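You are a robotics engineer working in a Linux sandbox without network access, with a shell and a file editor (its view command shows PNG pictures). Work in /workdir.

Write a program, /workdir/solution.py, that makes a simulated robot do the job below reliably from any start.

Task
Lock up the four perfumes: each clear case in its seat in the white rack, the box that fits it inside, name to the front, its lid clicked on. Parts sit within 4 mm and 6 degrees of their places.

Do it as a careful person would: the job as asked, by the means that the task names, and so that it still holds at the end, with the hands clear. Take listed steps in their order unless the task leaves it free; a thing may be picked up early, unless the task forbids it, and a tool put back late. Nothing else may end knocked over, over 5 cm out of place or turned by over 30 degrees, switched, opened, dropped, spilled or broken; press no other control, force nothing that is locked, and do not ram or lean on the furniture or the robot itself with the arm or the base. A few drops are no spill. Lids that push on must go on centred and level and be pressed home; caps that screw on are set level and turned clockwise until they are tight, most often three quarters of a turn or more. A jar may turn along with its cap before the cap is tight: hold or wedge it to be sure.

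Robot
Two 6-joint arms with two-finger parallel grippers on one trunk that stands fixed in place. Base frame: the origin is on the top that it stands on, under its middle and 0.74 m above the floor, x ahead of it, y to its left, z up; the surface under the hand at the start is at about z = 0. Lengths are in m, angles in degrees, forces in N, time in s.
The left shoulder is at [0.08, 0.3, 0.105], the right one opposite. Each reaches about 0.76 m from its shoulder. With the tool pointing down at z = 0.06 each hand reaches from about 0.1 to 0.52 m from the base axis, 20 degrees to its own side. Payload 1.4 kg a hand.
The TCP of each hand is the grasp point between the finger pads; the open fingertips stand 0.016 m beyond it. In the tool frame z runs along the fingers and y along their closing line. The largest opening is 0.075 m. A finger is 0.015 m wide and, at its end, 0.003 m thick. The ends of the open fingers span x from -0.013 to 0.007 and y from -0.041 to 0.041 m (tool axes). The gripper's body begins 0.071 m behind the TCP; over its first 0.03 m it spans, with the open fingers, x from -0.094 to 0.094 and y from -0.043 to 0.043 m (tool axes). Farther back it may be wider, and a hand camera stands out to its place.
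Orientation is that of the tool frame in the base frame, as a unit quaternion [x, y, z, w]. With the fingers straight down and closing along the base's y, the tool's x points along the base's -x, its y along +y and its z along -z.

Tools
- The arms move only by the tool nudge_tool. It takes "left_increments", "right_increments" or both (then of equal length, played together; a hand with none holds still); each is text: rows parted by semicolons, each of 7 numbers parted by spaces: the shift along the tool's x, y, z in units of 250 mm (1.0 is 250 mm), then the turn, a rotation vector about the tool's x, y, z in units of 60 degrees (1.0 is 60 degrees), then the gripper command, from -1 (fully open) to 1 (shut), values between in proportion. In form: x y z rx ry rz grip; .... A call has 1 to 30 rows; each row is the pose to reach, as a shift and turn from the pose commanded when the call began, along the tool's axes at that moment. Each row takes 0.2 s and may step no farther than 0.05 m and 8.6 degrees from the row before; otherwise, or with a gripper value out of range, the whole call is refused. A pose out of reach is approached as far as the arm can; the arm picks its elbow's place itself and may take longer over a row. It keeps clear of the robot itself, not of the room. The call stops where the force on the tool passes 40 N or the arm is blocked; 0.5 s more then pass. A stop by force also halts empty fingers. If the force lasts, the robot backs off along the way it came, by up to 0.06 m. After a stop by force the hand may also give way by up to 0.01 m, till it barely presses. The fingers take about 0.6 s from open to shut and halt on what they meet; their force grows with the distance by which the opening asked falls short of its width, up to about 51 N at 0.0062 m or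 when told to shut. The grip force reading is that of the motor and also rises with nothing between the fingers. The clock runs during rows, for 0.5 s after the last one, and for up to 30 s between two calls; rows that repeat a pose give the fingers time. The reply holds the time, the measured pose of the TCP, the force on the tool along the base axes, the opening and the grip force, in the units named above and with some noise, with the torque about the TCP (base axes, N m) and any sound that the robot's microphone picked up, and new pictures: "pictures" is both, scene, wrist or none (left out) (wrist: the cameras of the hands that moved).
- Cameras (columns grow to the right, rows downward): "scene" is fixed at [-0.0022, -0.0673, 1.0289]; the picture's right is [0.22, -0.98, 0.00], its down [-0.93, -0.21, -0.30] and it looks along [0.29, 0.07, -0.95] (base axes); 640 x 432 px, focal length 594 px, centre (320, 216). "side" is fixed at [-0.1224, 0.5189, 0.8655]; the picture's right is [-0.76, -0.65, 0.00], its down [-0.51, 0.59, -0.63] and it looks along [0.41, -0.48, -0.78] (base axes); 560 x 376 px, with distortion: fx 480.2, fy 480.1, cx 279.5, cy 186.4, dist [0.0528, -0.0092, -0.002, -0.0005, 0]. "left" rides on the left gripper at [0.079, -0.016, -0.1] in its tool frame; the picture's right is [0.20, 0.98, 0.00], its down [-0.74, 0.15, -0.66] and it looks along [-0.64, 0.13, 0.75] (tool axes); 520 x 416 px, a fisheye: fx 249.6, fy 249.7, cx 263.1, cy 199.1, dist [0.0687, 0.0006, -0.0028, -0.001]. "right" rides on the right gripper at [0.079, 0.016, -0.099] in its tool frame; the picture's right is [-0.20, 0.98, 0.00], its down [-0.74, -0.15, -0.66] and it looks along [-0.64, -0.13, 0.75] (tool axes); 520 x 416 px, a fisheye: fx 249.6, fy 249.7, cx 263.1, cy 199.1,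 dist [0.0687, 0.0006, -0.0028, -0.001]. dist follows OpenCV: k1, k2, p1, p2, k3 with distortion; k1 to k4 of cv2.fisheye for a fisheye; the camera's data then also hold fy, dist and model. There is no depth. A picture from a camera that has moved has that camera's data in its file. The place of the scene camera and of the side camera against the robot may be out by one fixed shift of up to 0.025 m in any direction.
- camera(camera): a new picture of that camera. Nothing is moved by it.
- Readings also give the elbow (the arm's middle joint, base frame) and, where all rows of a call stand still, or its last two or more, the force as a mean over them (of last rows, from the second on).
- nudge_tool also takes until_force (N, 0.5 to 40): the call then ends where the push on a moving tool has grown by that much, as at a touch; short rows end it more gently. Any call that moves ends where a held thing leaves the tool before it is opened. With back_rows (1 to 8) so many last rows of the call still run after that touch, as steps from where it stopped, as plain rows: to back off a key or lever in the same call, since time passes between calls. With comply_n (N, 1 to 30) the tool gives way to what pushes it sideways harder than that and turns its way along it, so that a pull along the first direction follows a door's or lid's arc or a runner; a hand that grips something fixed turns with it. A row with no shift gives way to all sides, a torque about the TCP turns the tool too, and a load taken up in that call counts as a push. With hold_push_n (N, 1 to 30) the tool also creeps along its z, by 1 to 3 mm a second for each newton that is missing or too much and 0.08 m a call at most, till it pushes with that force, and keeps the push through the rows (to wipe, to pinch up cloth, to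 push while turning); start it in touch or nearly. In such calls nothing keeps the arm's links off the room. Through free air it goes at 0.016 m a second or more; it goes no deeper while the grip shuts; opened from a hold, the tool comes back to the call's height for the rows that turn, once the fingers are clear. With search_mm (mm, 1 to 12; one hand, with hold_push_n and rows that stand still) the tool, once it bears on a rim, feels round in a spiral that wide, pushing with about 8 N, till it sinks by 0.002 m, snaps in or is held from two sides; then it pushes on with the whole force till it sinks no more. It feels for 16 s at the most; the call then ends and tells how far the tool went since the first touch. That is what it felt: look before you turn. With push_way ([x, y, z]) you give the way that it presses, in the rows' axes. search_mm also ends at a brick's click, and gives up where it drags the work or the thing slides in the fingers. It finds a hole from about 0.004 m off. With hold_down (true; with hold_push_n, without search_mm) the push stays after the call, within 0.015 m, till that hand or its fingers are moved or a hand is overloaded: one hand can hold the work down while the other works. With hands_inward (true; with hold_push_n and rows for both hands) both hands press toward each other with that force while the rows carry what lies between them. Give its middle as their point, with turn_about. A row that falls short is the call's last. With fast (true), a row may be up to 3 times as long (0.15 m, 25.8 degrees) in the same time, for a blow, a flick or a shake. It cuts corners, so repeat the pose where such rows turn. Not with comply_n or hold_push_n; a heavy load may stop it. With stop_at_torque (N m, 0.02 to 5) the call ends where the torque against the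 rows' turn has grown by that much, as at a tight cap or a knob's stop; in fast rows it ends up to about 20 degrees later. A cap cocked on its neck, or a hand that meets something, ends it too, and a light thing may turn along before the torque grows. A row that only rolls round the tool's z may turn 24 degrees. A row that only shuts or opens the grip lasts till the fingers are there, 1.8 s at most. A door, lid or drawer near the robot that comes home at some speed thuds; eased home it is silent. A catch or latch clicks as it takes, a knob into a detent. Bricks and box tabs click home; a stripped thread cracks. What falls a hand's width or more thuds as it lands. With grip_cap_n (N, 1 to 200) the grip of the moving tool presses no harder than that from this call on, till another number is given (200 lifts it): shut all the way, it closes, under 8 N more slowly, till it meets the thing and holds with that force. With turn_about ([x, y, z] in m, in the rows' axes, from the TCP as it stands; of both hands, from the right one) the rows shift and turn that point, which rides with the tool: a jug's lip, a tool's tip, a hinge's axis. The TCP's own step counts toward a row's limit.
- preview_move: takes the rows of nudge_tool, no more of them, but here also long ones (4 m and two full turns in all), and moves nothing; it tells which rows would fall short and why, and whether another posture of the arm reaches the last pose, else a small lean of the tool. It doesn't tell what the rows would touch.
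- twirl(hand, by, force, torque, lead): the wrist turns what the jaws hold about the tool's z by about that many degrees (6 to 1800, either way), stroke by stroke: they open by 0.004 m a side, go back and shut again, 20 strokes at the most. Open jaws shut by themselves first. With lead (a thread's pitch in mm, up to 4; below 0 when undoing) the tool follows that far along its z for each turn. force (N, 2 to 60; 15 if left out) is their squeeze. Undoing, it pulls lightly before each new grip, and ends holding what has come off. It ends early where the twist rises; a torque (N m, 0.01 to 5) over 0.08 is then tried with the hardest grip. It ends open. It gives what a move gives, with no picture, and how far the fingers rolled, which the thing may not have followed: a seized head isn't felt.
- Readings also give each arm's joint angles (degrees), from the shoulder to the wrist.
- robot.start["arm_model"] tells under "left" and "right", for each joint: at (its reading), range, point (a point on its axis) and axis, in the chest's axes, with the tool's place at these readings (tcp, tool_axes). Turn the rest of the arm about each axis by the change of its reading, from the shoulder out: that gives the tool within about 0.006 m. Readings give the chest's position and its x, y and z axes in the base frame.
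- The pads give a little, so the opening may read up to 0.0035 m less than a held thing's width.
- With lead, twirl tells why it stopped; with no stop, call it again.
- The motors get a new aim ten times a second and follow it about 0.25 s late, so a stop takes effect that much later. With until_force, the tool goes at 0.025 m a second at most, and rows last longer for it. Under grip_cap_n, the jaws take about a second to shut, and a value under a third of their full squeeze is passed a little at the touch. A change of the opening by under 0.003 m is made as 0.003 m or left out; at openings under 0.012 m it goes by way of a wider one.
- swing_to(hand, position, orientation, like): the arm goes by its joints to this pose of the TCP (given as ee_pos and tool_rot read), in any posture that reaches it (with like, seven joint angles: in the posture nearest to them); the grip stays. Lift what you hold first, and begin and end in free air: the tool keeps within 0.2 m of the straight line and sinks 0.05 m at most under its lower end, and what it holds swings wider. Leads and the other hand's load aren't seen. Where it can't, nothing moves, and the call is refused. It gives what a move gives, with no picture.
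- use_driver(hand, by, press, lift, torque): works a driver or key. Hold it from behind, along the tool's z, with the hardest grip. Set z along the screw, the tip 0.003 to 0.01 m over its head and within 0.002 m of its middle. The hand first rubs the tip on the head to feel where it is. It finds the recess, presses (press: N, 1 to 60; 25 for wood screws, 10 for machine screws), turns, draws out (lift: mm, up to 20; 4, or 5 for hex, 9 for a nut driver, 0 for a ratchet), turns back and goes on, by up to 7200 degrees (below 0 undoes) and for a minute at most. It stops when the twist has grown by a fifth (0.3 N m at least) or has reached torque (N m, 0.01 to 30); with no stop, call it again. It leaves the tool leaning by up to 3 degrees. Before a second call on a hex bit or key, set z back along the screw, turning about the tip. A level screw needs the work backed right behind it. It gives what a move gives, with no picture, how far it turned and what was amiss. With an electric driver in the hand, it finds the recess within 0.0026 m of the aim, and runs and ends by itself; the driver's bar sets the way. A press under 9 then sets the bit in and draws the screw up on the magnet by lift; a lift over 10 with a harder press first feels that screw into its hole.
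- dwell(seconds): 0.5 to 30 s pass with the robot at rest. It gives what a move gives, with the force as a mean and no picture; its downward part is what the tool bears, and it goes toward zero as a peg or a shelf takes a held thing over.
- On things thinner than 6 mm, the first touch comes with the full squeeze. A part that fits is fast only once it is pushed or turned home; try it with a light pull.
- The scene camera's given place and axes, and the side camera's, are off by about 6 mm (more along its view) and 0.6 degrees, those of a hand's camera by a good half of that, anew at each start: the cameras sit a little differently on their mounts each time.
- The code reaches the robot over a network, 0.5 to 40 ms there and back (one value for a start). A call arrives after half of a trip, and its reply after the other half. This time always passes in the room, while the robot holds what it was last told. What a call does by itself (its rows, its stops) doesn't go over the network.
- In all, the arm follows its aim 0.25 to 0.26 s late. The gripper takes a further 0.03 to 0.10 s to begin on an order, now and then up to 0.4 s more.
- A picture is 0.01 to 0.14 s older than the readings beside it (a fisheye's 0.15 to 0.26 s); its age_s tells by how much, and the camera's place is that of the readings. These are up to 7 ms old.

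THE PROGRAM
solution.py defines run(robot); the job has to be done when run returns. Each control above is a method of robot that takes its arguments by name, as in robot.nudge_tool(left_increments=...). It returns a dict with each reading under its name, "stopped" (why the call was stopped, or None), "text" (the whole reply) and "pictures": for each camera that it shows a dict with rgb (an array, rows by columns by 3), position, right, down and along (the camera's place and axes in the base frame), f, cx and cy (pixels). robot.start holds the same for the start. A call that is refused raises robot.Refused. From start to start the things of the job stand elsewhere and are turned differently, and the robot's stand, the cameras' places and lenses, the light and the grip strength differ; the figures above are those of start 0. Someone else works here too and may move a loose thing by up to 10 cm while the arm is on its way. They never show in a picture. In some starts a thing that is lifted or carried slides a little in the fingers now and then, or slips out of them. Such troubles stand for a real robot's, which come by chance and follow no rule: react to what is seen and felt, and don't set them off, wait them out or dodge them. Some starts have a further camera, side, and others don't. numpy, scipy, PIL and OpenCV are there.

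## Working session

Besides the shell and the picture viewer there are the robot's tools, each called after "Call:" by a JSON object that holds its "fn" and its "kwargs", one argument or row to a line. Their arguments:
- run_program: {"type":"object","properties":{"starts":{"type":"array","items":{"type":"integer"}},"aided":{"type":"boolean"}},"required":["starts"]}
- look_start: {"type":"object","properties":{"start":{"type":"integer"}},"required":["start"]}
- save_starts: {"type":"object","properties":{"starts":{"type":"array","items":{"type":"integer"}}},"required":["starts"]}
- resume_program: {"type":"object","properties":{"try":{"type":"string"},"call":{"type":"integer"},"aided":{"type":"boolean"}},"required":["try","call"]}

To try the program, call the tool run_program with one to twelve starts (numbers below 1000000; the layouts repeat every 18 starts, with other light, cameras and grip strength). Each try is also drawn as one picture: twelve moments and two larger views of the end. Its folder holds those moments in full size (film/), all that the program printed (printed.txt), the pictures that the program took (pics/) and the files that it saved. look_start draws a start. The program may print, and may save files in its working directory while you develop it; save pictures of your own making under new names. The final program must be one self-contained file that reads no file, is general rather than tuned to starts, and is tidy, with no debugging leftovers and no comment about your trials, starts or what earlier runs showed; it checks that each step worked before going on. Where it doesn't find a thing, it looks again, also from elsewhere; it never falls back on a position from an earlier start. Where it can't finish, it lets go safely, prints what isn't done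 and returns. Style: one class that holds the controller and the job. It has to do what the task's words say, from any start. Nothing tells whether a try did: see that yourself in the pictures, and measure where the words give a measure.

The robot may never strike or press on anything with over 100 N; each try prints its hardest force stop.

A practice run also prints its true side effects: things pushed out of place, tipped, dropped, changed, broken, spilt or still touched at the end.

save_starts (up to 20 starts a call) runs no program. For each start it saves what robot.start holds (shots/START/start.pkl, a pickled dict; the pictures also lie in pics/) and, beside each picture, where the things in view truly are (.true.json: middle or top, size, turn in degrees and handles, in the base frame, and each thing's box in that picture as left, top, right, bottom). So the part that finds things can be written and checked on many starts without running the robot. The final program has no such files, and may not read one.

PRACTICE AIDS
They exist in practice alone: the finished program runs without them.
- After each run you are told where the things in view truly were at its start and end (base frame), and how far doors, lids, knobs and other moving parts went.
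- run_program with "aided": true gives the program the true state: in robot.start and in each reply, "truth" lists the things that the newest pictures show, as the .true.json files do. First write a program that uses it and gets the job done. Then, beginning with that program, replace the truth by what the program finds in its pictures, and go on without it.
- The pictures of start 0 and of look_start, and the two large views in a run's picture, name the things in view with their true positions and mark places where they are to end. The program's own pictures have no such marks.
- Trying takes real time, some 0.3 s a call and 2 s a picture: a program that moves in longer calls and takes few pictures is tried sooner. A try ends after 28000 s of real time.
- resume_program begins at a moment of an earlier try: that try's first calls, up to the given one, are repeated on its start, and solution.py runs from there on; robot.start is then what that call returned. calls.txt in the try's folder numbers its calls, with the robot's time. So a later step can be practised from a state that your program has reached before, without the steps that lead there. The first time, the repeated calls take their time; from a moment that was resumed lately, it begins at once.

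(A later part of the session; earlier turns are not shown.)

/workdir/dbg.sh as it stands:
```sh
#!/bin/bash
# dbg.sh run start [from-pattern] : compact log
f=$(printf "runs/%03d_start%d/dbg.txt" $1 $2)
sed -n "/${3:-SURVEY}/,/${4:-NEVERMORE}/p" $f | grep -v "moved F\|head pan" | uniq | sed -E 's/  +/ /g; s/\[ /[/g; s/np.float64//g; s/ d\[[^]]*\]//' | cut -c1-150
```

Call:
{"fn": "run_program", "kwargs": {
  "starts": [415,417,419,421,423,425,427,429,412,424],
  "aided": true
}}

```text
start 415: the program crashed; ended at 98 s after 33 calls; force stops 0; side effects: none; picture: runs/030_start415/film.png
truly, at the start (base frame, m): perfume rack middle [0.422, -0.052, 0.011], turned -89.0 degrees; tall security case middle [0.24, 0.304, 0.054], turned -62.0 degrees; perfume box middle [0.417, -0.302, 0.059], turned -101.0 degrees; slim security case middle [0.424, 0.177, 0.046], turned 25.0 degrees; perfume box middle [0.373, -0.405, 0.051], turned -174.0 degrees; broad security case middle [0.339, 0.285, 0.038], turned -172.0 degrees; perfume box middle [0.349, -0.294, 0.043], turned -109.0 degrees; squat security case middle [0.344, 0.203, 0.03], turned -90.0 degrees; perfume box middle [0.489, -0.411, 0.035], turned -125.0 degrees; tall case lid middle [0.29, -0.114, 0.015], turned -116.0 degrees; slim case lid middle [0.256, 0.009, 0.015], turned -130.0 degrees; broad case lid middle [0.166, -0.142, 0.015], turned 43.0 degrees; squat case lid middle [0.145, 0.069, 0.015], turned 66.0 degrees; buff tester bottle middle [0.43, 0.44, 0.037], turned -99.0 degrees; bottle pump middle [0.33, 0.453, 0.052], turned -90.0 degrees; pump holder middle [0.33, 0.485, 0.028], turned -90.0 degrees
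truly, at the end (base frame, m): perfume rack middle [0.422, -0.052, 0.011], turned -89.0 degrees; tall security case middle [0.24, 0.304, 0.054], turned -62.0 degrees; perfume box middle [0.417, -0.302, 0.059], turned -101.0 degrees; slim security case middle [0.424, 0.177, 0.046], turned 25.0 degrees; perfume box middle [0.373, -0.405, 0.051], turned -174.0 degrees; broad security case middle [0.339, 0.285, 0.038], turned -172.0 degrees; perfume box middle [0.349, -0.294, 0.043], turned -109.0 degrees; squat security case middle [0.344, 0.203, 0.03], turned -90.0 degrees; perfume box middle [0.489, -0.411, 0.035], turned -125.0 degrees; tall case lid middle [0.29, -0.114, 0.015], turned -116.0 degrees; slim case lid middle [0.256, 0.009, 0.015], turned -130.0 degrees; broad case lid middle [0.166, -0.142, 0.015], turned 43.0 degrees; squat case lid middle [0.145, 0.069, 0.015], turned 66.0 degrees; bottle pump middle [0.33, 0.453, 0.052], turned -90.0 degrees; buff tester bottle middle [0.43, 0.44, 0.037], turned -99.0 degrees; pump holder middle [0.33, 0.485, 0.028], turned -90.0 degrees
calls 33 pics 13 sim 98 real 98 cpu 19
Traceback (most recent call last):
  File "solution.py", line 1941, in run
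    P.run()
    ~~~~~^^
  File "solution.py", line 1824, in run
    if not self.attempt(self.handle, thing):
           ~~~~~~~~~~~~^^^^^^^^^^^^^^^^^^^^
  File "solution.py", line 1930, in _att
    try: step(*a); return True
         ~~~~^^^^
  File "solution.py", line 1863, in w
    r=fn(s,*a,**k)
  File "solution.py", line 1786, in handle
    if not self.pick(thing, step):
           ~~~~~~~~~^^^^^^^^^^^^^
  File "solution.py", line 1948, in _pick
    try: return _pick0(s,thing,step)
                ~~~~~~^^^^^^^^^^^^^^
  File "solution.py", line 1596, in pick
    self.watch(hand, thing)
    ~~~~~~~~~~^^^^^^^^^^^^^
  File "solution.py", line 1475, in watch
    if not self.look(hand, thing):
           ~~~~~~~~~^^^^^^^^^^^^^
  File "solution.py", line 1454, in look
    for name, fit in self.track(picture, [thing.name]).items():
                     ~~~~~~~~~~^^^^^^^^^^^^^^^^^^^^^^^
  File "solution.py", line 1862, in w
    if before: before(s,*a,**k)
               ~~~~~~^^^^^^^^^^
  File "solution.py", line 1891, in _tb
    with open('states.pkl','ab') as f: _pk.dump((s.robot.pics,s.robot.n,d,slack),f)
                                       ~~~~~~~~^^^^^^^^^^^^^^^^^^^^^^^^^^^^^^^^^^^^
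AttributeError: Can't get local object '_pick.<locals>.<lambda>'

start 417: the program crashed; ended at 97 s after 33 calls; force stops 0; side effects: none; picture: runs/030_start417/film.png
truly, at the start (base frame, m): perfume rack middle [0.41, 0.005, 0.011], turned -81.0 degrees; tall security case middle [0.22, 0.275, 0.054], turned -69.0 degrees; perfume box middle [0.534, -0.23, 0.059], turned -81.0 degrees; slim security case middle [0.476, 0.251, 0.046], turned -59.0 degrees; perfume box middle [0.375, -0.31, 0.051], turned -69.0 degrees; broad security case middle [0.456, 0.343, 0.038], turned -55.0 degrees; perfume box middle [0.342, -0.229, 0.043], turned -66.0 degrees; squat security case middle [0.361, 0.253, 0.03], turned -83.0 degrees; perfume box middle [0.477, -0.232, 0.035], turned -83.0 degrees; tall case lid middle [0.285, -0.107, 0.015], turned -91.0 degrees; slim case lid middle [0.281, -0.001, 0.015], turned -124.0 degrees; broad case lid middle [0.145, -0.019, 0.015], turned -56.0 degrees; squat case lid middle [0.206, 0.165, 0.015], turned -76.0 degrees; buff tester bottle middle [0.43, 0.49, 0.037], turned -99.0 degrees; bottle pump middle [0.33, 0.503, 0.052], turned -90.0 degrees; pump holder middle [0.33, 0.535, 0.028], turned -90.0 degrees
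truly, at the end (base frame, m): perfume rack middle [0.41, 0.005, 0.011], turned -81.0 degrees; tall security case middle [0.22, 0.275, 0.054], turned -69.0 degrees; perfume box middle [0.534, -0.23, 0.059], turned -81.0 degrees; slim security case middle [0.476, 0.251, 0.046], turned -59.0 degrees; perfume box middle [0.375, -0.31, 0.051], turned -69.0 degrees; broad security case middle [0.456, 0.343, 0.038], turned -55.0 degrees; perfume box middle [0.342, -0.229, 0.043], turned -66.0 degrees; squat security case middle [0.361, 0.253, 0.03], turned -83.0 degrees; perfume box middle [0.477, -0.232, 0.035], turned -83.0 degrees; tall case lid middle [0.285, -0.107, 0.015], turned -91.0 degrees; slim case lid middle [0.281, -0.001, 0.015], turned -124.0 degrees; broad case lid middle [0.145, -0.019, 0.015], turned -56.0 degrees; squat case lid middle [0.206, 0.165, 0.015], turned -76.0 degrees; pump holder middle [0.33, 0.535, 0.028], turned -90.0 degrees; swab pot middle [0.495, 0.53, 0.039], turned 90.0 degrees; bottle pump middle [0.33, 0.567, 0.052], turned -90.0 degrees
calls 33 pics 13 sim 97 real 103 cpu 19
Traceback (most recent call last):
  File "solution.py", line 1941, in run
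    P.run()
    ~~~~~^^
  File "solution.py", line 1824, in run
    if not self.attempt(self.handle, thing):
           ~~~~~~~~~~~~^^^^^^^^^^^^^^^^^^^^
  File "solution.py", line 1930, in _att
    try: step(*a); return True
         ~~~~^^^^
  File "solution.py", line 1863, in w
    r=fn(s,*a,**k)
  File "solution.py", line 1786, in handle
    if not self.pick(thing, step):
           ~~~~~~~~~^^^^^^^^^^^^^
  File "solution.py", line 1948, in _pick
    try: return _pick0(s,thing,step)
                ~~~~~~^^^^^^^^^^^^^^
  File "solution.py", line 1596, in pick
    self.watch(hand, thing)
    ~~~~~~~~~~^^^^^^^^^^^^^
  File "solution.py", line 1475, in watch
    if not self.look(hand, thing):
           ~~~~~~~~~^^^^^^^^^^^^^
  File "solution.py", line 1454, in look
    for name, fit in self.track(picture, [thing.name]).items():
                     ~~~~~~~~~~^^^^^^^^^^^^^^^^^^^^^^^
  File "solution.py", line 1862, in w
    if before: before(s,*a,**k)
               ~~~~~~^^^^^^^^^^
  File "solution.py", line 1891, in _tb
    with open('states.pkl','ab') as f: _pk.dump((s.robot.pics,s.robot.n,d,slack),f)
                                       ~~~~~~~~^^^^^^^^^^^^^^^^^^^^^^^^^^^^^^^^^^^^
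AttributeError: Can't get local object '_pick.<locals>.<lambda>'

start 419: the program crashed; ended at 99 s after 34 calls; force stops 0; side effects: none; picture: runs/030_start419/film.png
truly, at the start (base frame, m): perfume rack middle [0.375, 0.032, 0.011], turned -87.0 degrees; tall security case middle [0.265, 0.336, 0.054], turned -90.0 degrees; perfume box middle [0.424, -0.184, 0.059], turned -93.0 degrees; slim security case middle [0.5, 0.324, 0.046], turned -101.0 degrees; perfume box middle [0.245, -0.203, 0.051], turned -94.0 degrees; broad security case middle [0.308, 0.438, 0.038], turned -99.0 degrees; perfume box middle [0.337, -0.225, 0.043], turned -44.0 degrees; squat security case middle [0.363, 0.278, 0.03], turned -98.0 degrees; perfume box middle [0.577, -0.221, 0.035], turned 21.0 degrees; tall case lid middle [0.268, 0.008, 0.015], turned -89.0 degrees; slim case lid middle [0.228, 0.081, 0.015], turned 12.0 degrees; broad case lid middle [0.23, -0.078, 0.015], turned -115.0 degrees; squat case lid middle [0.201, 0.206, 0.015], turned -89.0 degrees; buff tester bottle middle [0.43, 0.54, 0.037], turned -99.0 degrees; bottle pump middle [0.33, 0.553, 0.052], turned -90.0 degrees; perfume rack leaflet middle [0.61, 0.061, 0.133], turned -93.0 degrees
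truly, at the end (base frame, m): perfume rack middle [0.375, 0.032, 0.011], turned -87.0 degrees; tall security case middle [0.265, 0.336, 0.054], turned -90.0 degrees; perfume box middle [0.424, -0.184, 0.059], turned -93.0 degrees; slim security case middle [0.5, 0.324, 0.046], turned -101.0 degrees; perfume box middle [0.245, -0.203, 0.051], turned -94.0 degrees; broad security case middle [0.308, 0.438, 0.038], turned -99.0 degrees; perfume box middle [0.337, -0.225, 0.043], turned -44.0 degrees; squat security case middle [0.363, 0.278, 0.03], turned -98.0 degrees; perfume box middle [0.577, -0.221, 0.035], turned 21.0 degrees; tall case lid middle [0.268, 0.008, 0.015], turned -89.0 degrees; slim case lid middle [0.228, 0.081, 0.015], turned 12.0 degrees; broad case lid middle [0.23, -0.078, 0.015], turned -115.0 degrees; squat case lid middle [0.201, 0.206, 0.015], turned -89.0 degrees; buff tester bottle middle [0.43, 0.54, 0.037], turned -99.0 degrees; bottle pump middle [0.33, 0.553, 0.052], turned -90.0 degrees; pump holder middle [0.33, 0.585, 0.028], turned -90.0 degrees
calls 34 pics 13 sim 99 real 75 cpu 18
Traceback (most recent call last):
  File "solution.py", line 1941, in run
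    P.run()
    ~~~~~^^
  File "solution.py", line 1824, in run
    if not self.attempt(self.handle, thing):
           ~~~~~~~~~~~~^^^^^^^^^^^^^^^^^^^^
  File "solution.py", line 1930, in _att
    try: step(*a); return True
         ~~~~^^^^
  File "solution.py", line 1863, in w
    r=fn(s,*a,**k)
  File "solution.py", line 1786, in handle
    if not self.pick(thing, step):
           ~~~~~~~~~^^^^^^^^^^^^^
  File "solution.py", line 1948, in _pick
    try: return _pick0(s,thing,step)
                ~~~~~~^^^^^^^^^^^^^^
  File "solution.py", line 1596, in pick
    self.watch(hand, thing)
    ~~~~~~~~~~^^^^^^^^^^^^^
  File "solution.py", line 1475, in watch
    if not self.look(hand, thing):
           ~~~~~~~~~^^^^^^^^^^^^^
  File "solution.py", line 1454, in look
    for name, fit in self.track(picture, [thing.name]).items():
                     ~~~~~~~~~~^^^^^^^^^^^^^^^^^^^^^^^
  File "solution.py", line 1862, in w
    if before: before(s,*a,**k)
               ~~~~~~^^^^^^^^^^
  File "solution.py", line 1891, in _tb
    with open('states.pkl','ab') as f: _pk.dump((s.robot.pics,s.robot.n,d,slack),f)
                                       ~~~~~~~~^^^^^^^^^^^^^^^^^^^^^^^^^^^^^^^^^^^^
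AttributeError: Can't get local object '_pick.<locals>.<lambda>'

start 421: the program crashed; ended at 96 s after 33 calls; force stops 0; side effects: none; picture: runs/030_start421/film.png
truly, at the start (base frame, m): perfume rack middle [0.406, -0.047, 0.011], turned -95.0 degrees; tall security case middle [0.297, 0.306, 0.054], turned 53.0 degrees; perfume box middle [0.451, -0.294, 0.059], turned -86.0 degrees; slim security case middle [0.44, 0.203, 0.046], turned -103.0 degrees; perfume box middle [0.381, -0.396, 0.051], turned -101.0 degrees; broad security case middle [0.382, 0.357, 0.038], turned -120.0 degrees; perfume box middle [0.345, -0.305, 0.043], turned -67.0 degrees; squat security case middle [0.363, 0.211, 0.03], turned -93.0 degrees; perfume box middle [0.543, -0.344, 0.035], turned -146.0 degrees; tall case lid middle [0.29, -0.144, 0.015], turned 152.0 degrees; slim case lid middle [0.297, -0.028, 0.015], turned -105.0 degrees; broad case lid middle [0.173, -0.104, 0.015], turned -101.0 degrees; squat case lid middle [0.27, 0.123, 0.015], turned -93.0 degrees; bottle pump middle [0.33, 0.453, 0.052], turned -90.0 degrees; buff tester bottle middle [0.43, 0.44, 0.037], turned -99.0 degrees; pump holder middle [0.33, 0.485, 0.028], turned -90.0 degrees
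truly, at the end (base frame, m): perfume rack middle [0.406, -0.047, 0.011], turned -95.0 degrees; tall security case middle [0.297, 0.306, 0.054], turned 53.0 degrees; perfume box middle [0.451, -0.294, 0.059], turned -86.0 degrees; slim security case middle [0.44, 0.203, 0.046], turned -103.0 degrees; perfume box middle [0.381, -0.396, 0.051], turned -101.0 degrees; broad security case middle [0.382, 0.357, 0.038], turned -120.0 degrees; perfume box middle [0.345, -0.305, 0.043], turned -67.0 degrees; squat security case middle [0.363, 0.211, 0.03], turned -93.0 degrees; perfume box middle [0.543, -0.344, 0.035], turned -146.0 degrees; tall case lid middle [0.29, -0.144, 0.015], turned 152.0 degrees; slim case lid middle [0.297, -0.028, 0.015], turned -105.0 degrees; broad case lid middle [0.173, -0.104, 0.015], turned -101.0 degrees; squat case lid middle [0.27, 0.123, 0.015], turned -93.0 degrees; buff tester bottle middle [0.43, 0.44, 0.037], turned -99.0 degrees; bottle pump middle [0.33, 0.453, 0.052], turned -90.0 degrees; pump holder middle [0.33, 0.485, 0.028], turned -90.0 degrees
calls 33 pics 13 sim 96 real 98 cpu 18
Traceback (most recent call last):
  File "solution.py", line 1941, in run
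    P.run()
    ~~~~~^^
  File "solution.py", line 1824, in run
    if not self.attempt(self.handle, thing):
           ~~~~~~~~~~~~^^^^^^^^^^^^^^^^^^^^
  File "solution.py", line 1930, in _att
    try: step(*a); return True
         ~~~~^^^^
  File "solution.py", line 1863, in w
    r=fn(s,*a,**k)
  File "solution.py", line 1786, in handle
    if not self.pick(thing, step):
           ~~~~~~~~~^^^^^^^^^^^^^
  File "solution.py", line 1948, in _pick
    try: return _pick0(s,thing,step)
                ~~~~~~^^^^^^^^^^^^^^
  File "solution.py", line 1596, in pick
    self.watch(hand, thing)
    ~~~~~~~~~~^^^^^^^^^^^^^
  File "solution.py", line 1475, in watch
    if not self.look(hand, thing):
           ~~~~~~~~~^^^^^^^^^^^^^
  File "solution.py", line 1454, in look
    for name, fit in self.track(picture, [thing.name]).items():
                     ~~~~~~~~~~^^^^^^^^^^^^^^^^^^^^^^^
  File "solution.py", line 1862, in w
    if before: before(s,*a,**k)
               ~~~~~~^^^^^^^^^^
  File "solution.py", line 1891, in _tb
    with open('states.pkl','ab') as f: _pk.dump((s.robot.pics,s.robot.n,d,slack),f)
                                       ~~~~~~~~^^^^^^^^^^^^^^^^^^^^^^^^^^^^^^^^^^^^
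AttributeError: Can't get local object '_pick.<locals>.<lambda>'

start 423: the program crashed; ended at 96 s after 33 calls; force stops 0; side effects: none; picture: runs/030_start423/film.png
truly, at the start (base frame, m): perfume rack middle [0.343, 0.094, 0.011], turned -90.0 degrees; tall security case middle [0.225, 0.465, 0.054], turned -81.0 degrees; perfume box middle [0.377, -0.131, 0.059], turned -148.0 degrees; slim security case middle [0.49, 0.366, 0.046], turned -78.0 degrees; perfume box middle [0.164, -0.191, 0.051], turned 137.0 degrees; broad security case middle [0.393, 0.417, 0.038], turned -74.0 degrees; perfume box middle [0.29, -0.181, 0.043], turned -104.0 degrees; squat security case middle [0.312, 0.349, 0.03], turned -95.0 degrees; perfume box middle [0.264, -0.27, 0.035], turned -148.0 degrees; tall case lid middle [0.234, 0.006, 0.015], turned 56.0 degrees; slim case lid middle [0.232, 0.171, 0.015], turned 128.0 degrees; broad case lid middle [0.101, 0.077, 0.015], turned -89.0 degrees; squat case lid middle [0.148, 0.189, 0.015], turned -94.0 degrees; perfume rack leaflet middle [0.538, 0.093, 0.133], turned -92.0 degrees; buff tester bottle middle [0.38, 0.59, 0.037], turned -99.0 degrees; bottle pump middle [0.28, 0.603, 0.052], turned -90.0 degrees
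truly, at the end (base frame, m): perfume rack middle [0.343, 0.094, 0.011], turned -90.0 degrees; tall security case middle [0.225, 0.465, 0.054], turned -81.0 degrees; perfume box middle [0.377, -0.131, 0.059], turned -148.0 degrees; slim security case middle [0.49, 0.366, 0.046], turned -78.0 degrees; perfume box middle [0.164, -0.191, 0.051], turned 137.0 degrees; broad security case middle [0.393, 0.417, 0.038], turned -74.0 degrees; perfume box middle [0.29, -0.181, 0.043], turned -104.0 degrees; squat security case middle [0.312, 0.349, 0.03], turned -95.0 degrees; perfume box middle [0.264, -0.27, 0.035], turned -148.0 degrees; tall case lid middle [0.234, 0.006, 0.015], turned 56.0 degrees; slim case lid middle [0.232, 0.171, 0.015], turned 128.0 degrees; broad case lid middle [0.101, 0.077, 0.015], turned -89.0 degrees; squat case lid middle [0.148, 0.189, 0.015], turned -94.0 degrees; buff tester bottle middle [0.38, 0.59, 0.037], turned -99.0 degrees; bottle pump middle [0.28, 0.603, 0.052], turned -90.0 degrees; pump holder middle [0.28, 0.635, 0.028], turned -90.0 degrees
calls 33 pics 13 sim 96 real 95 cpu 18
Traceback (most recent call last):
  File "solution.py", line 1941, in run
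    P.run()
    ~~~~~^^
  File "solution.py", line 1824, in run
    if not self.attempt(self.handle, thing):
           ~~~~~~~~~~~~^^^^^^^^^^^^^^^^^^^^
  File "solution.py", line 1930, in _att
    try: step(*a); return True
         ~~~~^^^^
  File "solution.py", line 1863, in w
    r=fn(s,*a,**k)
  File "solution.py", line 1786, in handle
    if not self.pick(thing, step):
           ~~~~~~~~~^^^^^^^^^^^^^
  File "solution.py", line 1948, in _pick
    try: return _pick0(s,thing,step)
                ~~~~~~^^^^^^^^^^^^^^
  File "solution.py", line 1596, in pick
    self.watch(hand, thing)
    ~~~~~~~~~~^^^^^^^^^^^^^
  File "solution.py", line 1475, in watch
    if not self.look(hand, thing):
           ~~~~~~~~~^^^^^^^^^^^^^
  File "solution.py", line 1454, in look
    for name, fit in self.track(picture, [thing.name]).items():
                     ~~~~~~~~~~^^^^^^^^^^^^^^^^^^^^^^^
  File "solution.py", line 1862, in w
    if before: before(s,*a,**k)
               ~~~~~~^^^^^^^^^^
  File "solution.py", line 1891, in _tb
    with open('states.pkl','ab') as f: _pk.dump((s.robot.pics,s.robot.n,d,slack),f)
                                       ~~~~~~~~^^^^^^^^^^^^^^^^^^^^^^^^^^^^^^^^^^^^
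AttributeError: Can't get local object '_pick.<locals>.<lambda>'

start 425: the program crashed; ended at 98 s after 33 calls; force stops 0; side effects: none; picture: runs/030_start425/film.png
truly, at the start (base frame, m): perfume rack middle [0.372, 0.007, 0.011], turned -90.0 degrees; tall security case middle [0.293, 0.35, 0.054], turned -72.0 degrees; perfume box middle [0.421, -0.219, 0.059], turned -14.0 degrees; slim security case middle [0.442, 0.242, 0.046], turned -76.0 degrees; perfume box middle [0.34, -0.373, 0.051], turned -56.0 degrees; broad security case middle [0.473, 0.345, 0.038], turned -148.0 degrees; perfume box middle [0.319, -0.227, 0.043], turned -82.0 degrees; squat security case middle [0.344, 0.253, 0.03], turned -94.0 degrees; perfume box middle [0.473, -0.379, 0.035], turned -91.0 degrees; tall case lid middle [0.222, -0.039, 0.015], turned -102.0 degrees; slim case lid middle [0.266, 0.064, 0.015], turned -114.0 degrees; broad case lid middle [0.216, -0.147, 0.015], turned -71.0 degrees; squat case lid middle [0.255, 0.173, 0.015], turned 107.0 degrees; buff tester bottle middle [0.43, 0.49, 0.037], turned -99.0 degrees; bottle pump middle [0.33, 0.503, 0.052], turned -90.0 degrees; pump holder middle [0.33, 0.535, 0.028], turned -90.0 degrees
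truly, at the end (base frame, m): perfume rack middle [0.372, 0.007, 0.011], turned -90.0 degrees; tall security case middle [0.293, 0.35, 0.054], turned -72.0 degrees; perfume box middle [0.421, -0.219, 0.059], turned -14.0 degrees; slim security case middle [0.442, 0.242, 0.046], turned -76.0 degrees; perfume box middle [0.34, -0.373, 0.051], turned -56.0 degrees; broad security case middle [0.473, 0.345, 0.038], turned -148.0 degrees; perfume box middle [0.319, -0.227, 0.043], turned -82.0 degrees; squat security case middle [0.344, 0.253, 0.03], turned -94.0 degrees; perfume box middle [0.473, -0.379, 0.035], turned -91.0 degrees; tall case lid middle [0.222, -0.039, 0.015], turned -102.0 degrees; slim case lid middle [0.266, 0.064, 0.015], turned -114.0 degrees; broad case lid middle [0.216, -0.147, 0.015], turned -71.0 degrees; squat case lid middle [0.255, 0.173, 0.015], turned 107.0 degrees; bottle pump middle [0.33, 0.503, 0.052], turned -90.0 degrees; buff tester bottle middle [0.43, 0.49, 0.037], turned -99.0 degrees; pump holder middle [0.33, 0.535, 0.028], turned -90.0 degrees
calls 33 pics 13 sim 98 real 75 cpu 18
Traceback (most recent call last):
  File "solution.py", line 1941, in run
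    P.run()
    ~~~~~^^
  File "solution.py", line 1824, in run
    if not self.attempt(self.handle, thing):
           ~~~~~~~~~~~~^^^^^^^^^^^^^^^^^^^^
  File "solution.py", line 1930, in _att
    try: step(*a); return True
         ~~~~^^^^
  File "solution.py", line 1863, in w
    r=fn(s,*a,**k)
  File "solution.py", line 1786, in handle
    if not self.pick(thing, step):
           ~~~~~~~~~^^^^^^^^^^^^^
  File "solution.py", line 1948, in _pick
    try: return _pick0(s,thing,step)
                ~~~~~~^^^^^^^^^^^^^^
  File "solution.py", line 1596, in pick
    self.watch(hand, thing)
    ~~~~~~~~~~^^^^^^^^^^^^^
  File "solution.py", line 1475, in watch
    if not self.look(hand, thing):
           ~~~~~~~~~^^^^^^^^^^^^^
  File "solution.py", line 1454, in look
    for name, fit in self.track(picture, [thing.name]).items():
                     ~~~~~~~~~~^^^^^^^^^^^^^^^^^^^^^^^
  File "solution.py", line 1862, in w
    if before: before(s,*a,**k)
               ~~~~~~^^^^^^^^^^
  File "solution.py", line 1891, in _tb
    with open('states.pkl','ab') as f: _pk.dump((s.robot.pics,s.robot.n,d,slack),f)
                                       ~~~~~~~~^^^^^^^^^^^^^^^^^^^^^^^^^^^^^^^^^^^^
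AttributeError: Can't get local object '_pick.<locals>.<lambda>'

start 427: the program crashed; ended at 134 s after 43 calls; force stops 0; side effects: none; picture: runs/030_start427/film.png
truly, at the start (base frame, m): perfume rack middle [0.378, -0.048, 0.011], turned -92.0 degrees; tall security case middle [0.346, 0.288, 0.054], turned -102.0 degrees; perfume box middle [0.44, -0.286, 0.059], turned -121.0 degrees; slim security case middle [0.478, 0.215, 0.046], turned -129.0 degrees; perfume box middle [0.228, -0.359, 0.051], turned -107.0 degrees; broad security case middle [0.458, 0.333, 0.038], turned -73.0 degrees; perfume box middle [0.366, -0.319, 0.043], turned -80.0 degrees; squat security case middle [0.359, 0.191, 0.03], turned -95.0 degrees; perfume box middle [0.536, -0.34, 0.035], turned -97.0 degrees; tall case lid middle [0.285, -0.075, 0.015], turned -84.0 degrees; slim case lid middle [0.274, 0.058, 0.015], turned -95.0 degrees; broad case lid middle [0.265, -0.209, 0.015], turned -98.0 degrees; squat case lid middle [0.194, 0.066, 0.015], turned 90.0 degrees; buff tester bottle middle [0.43, 0.44, 0.037], turned -99.0 degrees; bottle pump middle [0.33, 0.453, 0.052], turned -90.0 degrees; pump holder middle [0.33, 0.485, 0.028], turned -90.0 degrees
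truly, at the end (base frame, m): perfume rack middle [0.378, -0.048, 0.011], turned -92.0 degrees; tall security case middle [0.346, 0.288, 0.054], turned -102.0 degrees; perfume box middle [0.44, -0.286, 0.059], turned -121.0 degrees; slim security case middle [0.478, 0.215, 0.046], turned -129.0 degrees; perfume box middle [0.228, -0.359, 0.051], turned -107.0 degrees; broad security case middle [0.458, 0.333, 0.038], turned -73.0 degrees; perfume box middle [0.366, -0.319, 0.043], turned -80.0 degrees; squat security case middle [0.359, 0.191, 0.03], turned -95.0 degrees; perfume box middle [0.536, -0.34, 0.035], turned -97.0 degrees; tall case lid middle [0.285, -0.075, 0.015], turned -84.0 degrees; slim case lid middle [0.274, 0.058, 0.015], turned -95.0 degrees; broad case lid middle [0.265, -0.209, 0.015], turned -98.0 degrees; squat case lid middle [0.194, 0.066, 0.015], turned 90.0 degrees; buff tester bottle middle [0.43, 0.44, 0.037], turned -99.0 degrees; bottle pump middle [0.33, 0.453, 0.052], turned -90.0 degrees; pump holder middle [0.33, 0.485, 0.028], turned -90.0 degrees
calls 43 pics 16 sim 134 real 116 cpu 23
Traceback (most recent call last):
  File "solution.py", line 1941, in run
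    P.run()
    ~~~~~^^
  File "solution.py", line 1824, in run
    if not self.attempt(self.handle, thing):
           ~~~~~~~~~~~~^^^^^^^^^^^^^^^^^^^^
  File "solution.py", line 1930, in _att
    try: step(*a); return True
         ~~~~^^^^
  File "solution.py", line 1863, in w
    r=fn(s,*a,**k)
  File "solution.py", line 1786, in handle
    if not self.pick(thing, step):
           ~~~~~~~~~^^^^^^^^^^^^^
  File "solution.py", line 1948, in _pick
    try: return _pick0(s,thing,step)
                ~~~~~~^^^^^^^^^^^^^^
  File "solution.py", line 1596, in pick
    self.watch(hand, thing)
    ~~~~~~~~~~^^^^^^^^^^^^^
  File "solution.py", line 1475, in watch
    if not self.look(hand, thing):
           ~~~~~~~~~^^^^^^^^^^^^^
  File "solution.py", line 1454, in look
    for name, fit in self.track(picture, [thing.name]).items():
                     ~~~~~~~~~~^^^^^^^^^^^^^^^^^^^^^^^
  File "solution.py", line 1862, in w
    if before: before(s,*a,**k)
               ~~~~~~^^^^^^^^^^
  File "solution.py", line 1891, in _tb
    with open('states.pkl','ab') as f: _pk.dump((s.robot.pics,s.robot.n,d,slack),f)
                                       ~~~~~~~~^^^^^^^^^^^^^^^^^^^^^^^^^^^^^^^^^^^^
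AttributeError: Can't get local object '_pick.<locals>.<lambda>'

start 429: the program crashed; ended at 97 s after 33 calls; force stops 0; side effects: none; picture: runs/030_start429/film.png
truly, at the start (base frame, m): perfume rack middle [0.401, 0.054, 0.011], turned -100.0 degrees; tall security case middle [0.348, 0.396, 0.054], turned -82.0 degrees; perfume box middle [0.435, -0.234, 0.059], turned -114.0 degrees; slim security case middle [0.436, 0.286, 0.046], turned -150.0 degrees; perfume box middle [0.259, -0.326, 0.051], turned 137.0 degrees; broad security case middle [0.449, 0.382, 0.038], turned 117.0 degrees; perfume box middle [0.3, -0.184, 0.043], turned -91.0 degrees; squat security case middle [0.335, 0.3, 0.03], turned -95.0 degrees; perfume box middle [0.556, -0.315, 0.035], turned 15.0 degrees; tall case lid middle [0.286, 0.013, 0.015], turned 178.0 degrees; slim case lid middle [0.273, 0.108, 0.015], turned -88.0 degrees; broad case lid middle [0.202, -0.054, 0.015], turned -71.0 degrees; squat case lid middle [0.216, 0.204, 0.015], turned -103.0 degrees; buff tester bottle middle [0.43, 0.54, 0.037], turned -99.0 degrees; bottle pump middle [0.33, 0.553, 0.052], turned -90.0 degrees; swab pot middle [0.495, 0.58, 0.039], turned 90.0 degrees
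truly, at the end (base frame, m): perfume rack middle [0.401, 0.054, 0.011], turned -100.0 degrees; tall security case middle [0.348, 0.396, 0.054], turned -82.0 degrees; perfume box middle [0.435, -0.234, 0.059], turned -114.0 degrees; slim security case middle [0.436, 0.286, 0.046], turned -150.0 degrees; perfume box middle [0.259, -0.326, 0.051], turned 137.0 degrees; broad security case middle [0.449, 0.382, 0.038], turned 117.0 degrees; perfume box middle [0.3, -0.184, 0.043], turned -91.0 degrees; squat security case middle [0.335, 0.3, 0.03], turned -95.0 degrees; perfume box middle [0.556, -0.315, 0.035], turned 15.0 degrees; tall case lid middle [0.286, 0.013, 0.015], turned 178.0 degrees; slim case lid middle [0.273, 0.108, 0.015], turned -88.0 degrees; broad case lid middle [0.202, -0.054, 0.015], turned -71.0 degrees; squat case lid middle [0.216, 0.204, 0.015], turned -103.0 degrees; bottle pump middle [0.33, 0.553, 0.052], turned -90.0 degrees; buff tester bottle middle [0.43, 0.54, 0.037], turned -99.0 degrees; pump holder middle [0.33, 0.585, 0.028], turned -90.0 degrees
calls 33 pics 13 sim 97 real 101 cpu 18
Traceback (most recent call last):
  File "solution.py", line 1941, in run
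    P.run()
    ~~~~~^^
  File "solution.py", line 1824, in run
    if not self.attempt(self.handle, thing):
           ~~~~~~~~~~~~^^^^^^^^^^^^^^^^^^^^
  File "solution.py", line 1930, in _att
    try: step(*a); return True
         ~~~~^^^^
  File "solution.py", line 1863, in w
    r=fn(s,*a,**k)
  File "solution.py", line 1786, in handle
    if not self.pick(thing, step):
           ~~~~~~~~~^^^^^^^^^^^^^
  File "solution.py", line 1948, in _pick
    try: return _pick0(s,thing,step)
                ~~~~~~^^^^^^^^^^^^^^
  File "solution.py", line 1596, in pick
    self.watch(hand, thing)
    ~~~~~~~~~~^^^^^^^^^^^^^
  File "solution.py", line 1475, in watch
    if not self.look(hand, thing):
           ~~~~~~~~~^^^^^^^^^^^^^
  File "solution.py", line 1454, in look
    for name, fit in self.track(picture, [thing.name]).items():
                     ~~~~~~~~~~^^^^^^^^^^^^^^^^^^^^^^^
  File "solution.py", line 1862, in w
    if before: before(s,*a,**k)
               ~~~~~~^^^^^^^^^^
  File "solution.py", line 1891, in _tb
    with open('states.pkl','ab') as f: _pk.dump((s.robot.pics,s.robot.n,d,slack),f)
                                       ~~~~~~~~^^^^^^^^^^^^^^^^^^^^^^^^^^^^^^^^^^^^
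AttributeError: Can't get local object '_pick.<locals>.<lambda>'

start 412: the program ran to its end; ended at 892 s after 373 calls; force stops 0; side effects: none; picture: runs/030_start412/film.png
truly, at the start (base frame, m): perfume rack middle [0.411, -0.091, 0.011], turned -90.0 degrees; tall security case middle [0.344, 0.251, 0.054], turned -115.0 degrees; perfume box middle [0.475, -0.335, 0.059], turned 83.0 degrees; slim security case middle [0.449, 0.15, 0.046], turned -110.0 degrees; perfume box middle [0.209, -0.421, 0.051], turned -114.0 degrees; broad security case middle [0.418, 0.262, 0.038], turned -94.0 degrees; perfume box middle [0.334, -0.329, 0.043], turned -67.0 degrees; squat security case middle [0.352, 0.149, 0.03], turned -92.0 degrees; perfume box middle [0.554, -0.357, 0.035], turned -114.0 degrees; tall case lid middle [0.256, -0.145, 0.015], turned -148.0 degrees; slim case lid middle [0.295, -0.038, 0.015], turned -90.0 degrees; broad case lid middle [0.264, -0.286, 0.015], turned -92.0 degrees; squat case lid middle [0.185, -0.042, 0.015], turned -78.0 degrees; buff tester bottle middle [0.43, 0.39, 0.037], turned -99.0 degrees; bottle pump middle [0.33, 0.403, 0.052], turned -90.0 degrees; pump holder middle [0.33, 0.435, 0.028], turned -90.0 degrees
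truly, at the end (base frame, m): perfume rack middle [0.411, -0.091, 0.011], turned -90.0 degrees; tall security case middle [0.411, 0.051, 0.062], turned -90.0 degrees; perfume box middle [0.409, 0.051, 0.071], turned -90.0 degrees; slim security case middle [0.411, -0.026, 0.054], turned -90.0 degrees; perfume box middle [0.41, -0.025, 0.063], turned -90.0 degrees; broad security case middle [0.41, -0.115, 0.046], turned -90.0 degrees; perfume box middle [0.409, -0.114, 0.055], turned -90.0 degrees; squat security case middle [0.411, -0.216, 0.038], turned -90.0 degrees; perfume box middle [0.554, -0.357, 0.035], turned -114.0 degrees; tall case lid middle [0.411, 0.051, 0.124], turned -90.0 degrees; slim case lid middle [0.411, -0.026, 0.108], turned -89.0 degrees; broad case lid middle [0.41, -0.115, 0.092], turned -90.0 degrees; squat case lid middle [0.185, -0.042, 0.015], turned -78.0 degrees; bottle pump middle [0.33, 0.403, 0.052], turned -90.0 degrees; bottle pump middle [0.33, 0.467, 0.052], turned -90.0 degrees; pump holder middle [0.33, 0.435, 0.028], turned -90.0 degrees
T 230 squat box it is out of reach
T 240 squat box it is out of reach
T 252 squat box it is out of reach
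T 262 squat box it is out of reach
T 270 squat box it is out of reach
T 280 squat box it is out of reach
T 372 squat box it is out of reach
T 372 squat box it is out of reach
T 372 squat box it is out of reach
T 372 squat box it is out of reach
T 372 squat box it is out of reach
T 372 squat box it is out of reach
T 372 squat box it is out of reach
T 372 squat box it is out of reach
T 372 squat box it is out of reach
T 372 squat box it is out of reach
T 372 squat box it is out of reach
T 372 squat box it is out of reach
T 372 squat box it is out of reach
T 372 squat box it is out of reach
T 372 squat box it is out of reach
T 372 squat box it is out of reach
T 372 squat box it is out of reach
T 372 squat box it is out of reach
T 372 squat box it is out of reach
T 372 squat box it is out of reach
T 372 squat box it is out of reach
T 372 squat box it is out of reach
T 372 squat box it is out of reach
T 372 squat box it is out of reach
T 372 squat box it is out of reach
T 372 squat box it is out of reach
Not done: the squat box is not in its place.
Not done: the squat lid is not in its place.
calls 373 pics 99 sim 892 real 736 cpu 67

start 424: the program ran to its end; ended at 831 s after 363 calls; force stops 0; side effects: none; picture: runs/030_start424/film.png
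truly, at the start (base frame, m): perfume rack middle [0.371, 0.032, 0.011], turned -94.0 degrees; tall security case middle [0.161, 0.403, 0.054], turned -89.0 degrees; perfume box middle [0.4, -0.195, 0.059], turned -99.0 degrees; slim security case middle [0.385, 0.271, 0.046], turned -77.0 degrees; perfume box middle [0.189, -0.229, 0.051], turned -11.0 degrees; broad security case middle [0.301, 0.312, 0.038], turned -89.0 degrees; perfume box middle [0.315, -0.217, 0.043], turned -72.0 degrees; squat security case middle [0.2, 0.317, 0.03], turned -80.0 degrees; perfume box middle [0.491, -0.299, 0.035], turned 128.0 degrees; tall case lid middle [0.241, -0.071, 0.015], turned -74.0 degrees; slim case lid middle [0.229, 0.196, 0.015], turned -128.0 degrees; broad case lid middle [0.124, -0.048, 0.015], turned -73.0 degrees; squat case lid middle [0.123, 0.095, 0.015], turned 138.0 degrees; perfume rack leaflet middle [0.571, 0.12, 0.133], turned -87.0 degrees; buff tester bottle middle [0.38, 0.54, 0.037], turned -99.0 degrees; bottle pump middle [0.28, 0.553, 0.052], turned -90.0 degrees
truly, at the end (base frame, m): perfume rack middle [0.371, 0.032, 0.011], turned -94.0 degrees; tall security case middle [0.379, 0.174, 0.062], turned -94.0 degrees; perfume box middle [0.378, 0.175, 0.071], turned -94.0 degrees; slim security case middle [0.375, 0.096, 0.054], turned -94.0 degrees; perfume box middle [0.374, 0.096, 0.063], turned -93.0 degrees; broad security case middle [0.369, 0.009, 0.046], turned 87.0 degrees; perfume box middle [0.368, 0.008, 0.055], turned -92.0 degrees; squat security case middle [0.364, -0.093, 0.038], turned 87.0 degrees; perfume box middle [0.362, -0.094, 0.047], turned -93.0 degrees; tall case lid middle [0.379, 0.174, 0.124],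 turned -93.0 degrees; slim case lid middle [0.375, 0.096, 0.108], turned -94.0 degrees; broad case lid middle [0.369, 0.009, 0.092], turned -93.0 degrees; squat case lid middle [0.364, -0.093, 0.076], turned 88.0 degrees; bottle pump middle [0.28, 0.553, 0.052], turned -90.0 degrees; buff tester bottle middle [0.38, 0.54, 0.037], turned -99.0 degrees; pump holder middle [0.28, 0.585, 0.028], turned -90.0 degrees
T 315 broad lid it has slid in the fingers
calls 363 pics 90 sim 831 real 740 cpu 48
```

```bash
cd /workdir && ls && cat src/dev4.py && ./dbg.sh 30 412 | tail -60
```

```text
ak.py
ba.py
build.py
dbg.sh
e50.py
ed.py
ex1.py
ex2.py
faces.pkl
final_v1.py
final_v2.py
fit4.pkl
fit4b0.pkl
fit4b1.pkl
kin.py
pics
plan.txt
racks.pkl
rec.py
resume.txt
rp.py
runs
shots
solution.py
src
src_v1
src_v2
src_v3
src_v4
src_v5
src_v6
start0
t1.py
t10.py
t11.py
t12.py
t13.py
t14.py
t15.py
t16.py
t17.py
t18.py
t19.py
t2.py
t20.py
t21.py
t22.py
t23.py
t24.py
t25.py
t26.py
t27.py
t28.py
t29.py
t3.py
t30.py
t31.py
t32.py
t33.py
t34.py
t35.py
t36.py
t37.py
t38.py
t39.py
t4.py
t40.py
t41.py
t42.py
t43.py
t44.py
t5.py
t50.py
t51.py
t52.py
t53.py
t54.py
t55.py
t56.py
t57.py
t6.py
t60.py
t61.py
t62.py
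t63.py
t64.py
t65.py
t66.py
t67.py
t68.py
t69.py
t7.py
t70.py
t71.py
t8.py
t9.py
tc.py
td.py
te.py
tk.py
tk_drop.txt
tk_move.txt
tools_a.py
tp.py
tq.py
tr.py
ts.py
ts2.py
ts3.py
tt.py
tu.py
tv.py
v
vis0.py

# dev only: odd starts use the short stand-off for every pick
_pick0=PerfumeLocker.pick
def _pick(s,thing,step):
    if int(_os.getcwd().split('start')[-1])%2: s.reach_cost=lambda *a:np.inf
    try: return _pick0(s,thing,step)
    finally: s.__dict__.pop('reach_cost',None)
PerfumeLocker.pick=_pick
[353 827s] pic 97 l rack:85/278 brc:55/63! *brl:86/60 EST[0.2 0.5 41.6] TRUE[-1. -1. 42.] y1 t5/0
[356 835s] settle [-2.8 1.2] -> [-0.3 -0. 0.1 -0. 0.3] n 2 h 24.1
[357 835s] pic 98 r rack:79/34 brc:74/54 *brl:88/60 EST[0.1 -0.3 30. ] TRUE[-0. -2. 31.] y1 t4/0
[358 835s] pic 99 l rack:84/279 brc:55/63! *brl:84/64 EST[0.7 -0.5 30.2] TRUE[-0. -2. 31.] y1 t4/0
[364 853s] settle [-0.6 0.1] -> [0.5 -0.3 0.5 -0.4 -0.4] n 6 h 24.6
[368 865s] push [0 0 -8] rel [0.6 -1. 1. 1. 0.1 -0.3] clicked False
[369 867s] NOTE ['heard: snap']
[370 868s] push [0 0 -16] rel [0.5 -1.5 -0.5 1. 0.2 -0.3] clicked True
[372 872s] NO PLAN squat box
[372 872s] TROUBLE squat box Trouble('it is out of reach')
[372 872s] NO PLAN squat box
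[372 872s] TROUBLE squat box Trouble('it is out of reach')
[372 872s] NO PLAN squat box
[372 872s] TROUBLE squat box Trouble('it is out of reach')
[372 872s] NO PLAN squat box
[372 872s] TROUBLE squat box Trouble('it is out of reach')
[372 872s] NO PLAN squat box
[372 872s] TROUBLE squat box Trouble('it is out of reach')
[372 872s] NO PLAN squat box
[372 872s] TROUBLE squat box Trouble('it is out of reach')
[372 872s] NO PLAN squat box
[372 872s] TROUBLE squat box Trouble('it is out of reach')
[372 872s] NO PLAN squat box
[372 872s] TROUBLE squat box Trouble('it is out of reach')
[372 872s] NO PLAN squat box
[372 872s] TROUBLE squat box Trouble('it is out of reach')
[372 872s] NO PLAN squat box
[372 872s] TROUBLE squat box Trouble('it is out of reach')
[372 872s] NO PLAN squat box
[372 872s] TROUBLE squat box Trouble('it is out of reach')
[372 872s] NO PLAN squat box
[372 872s] TROUBLE squat box Trouble('it is out of reach')
[372 872s] NO PLAN squat box
[372 872s] TROUBLE squat box Trouble('it is out of reach')
[372 872s] NO PLAN squat box
[372 872s] TROUBLE squat box Trouble('it is out of reach')
[372 872s] NO PLAN squat box
[372 872s] TROUBLE squat box Trouble('it is out of reach')
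[372 872s] NO PLAN squat box
[372 872s] TROUBLE squat box Trouble('it is out of reach')
[372 872s] NO PLAN squat box
[372 872s] TROUBLE squat box Trouble('it is out of reach')
[372 872s] NO PLAN squat box
[372 872s] TROUBLE squat box Trouble('it is out of reach')
[372 872s] NO PLAN squat box
[372 872s] TROUBLE squat box Trouble('it is out of reach')
[372 872s] NO PLAN squat box
[372 872s] TROUBLE squat box Trouble('it is out of reach')
[372 872s] NO PLAN squat box
[372 872s] TROUBLE squat box Trouble('it is out of reach')
[372 872s] NO PLAN squat box
[372 872s] TROUBLE squat box Trouble('it is out of reach')
[372 872s] NO PLAN squat box
[372 872s] TROUBLE squat box Trouble('it is out of reach')
[372 872s] NO PLAN squat box
[372 872s] TROUBLE squat box Trouble('it is out of reach')
[372 872s] NO PLAN squat box
[372 872s] TROUBLE squat box Trouble('it is out of reach')
[372 872s] NO PLAN squat box
[372 872s] TROUBLE squat box Trouble('it is out of reach')
```

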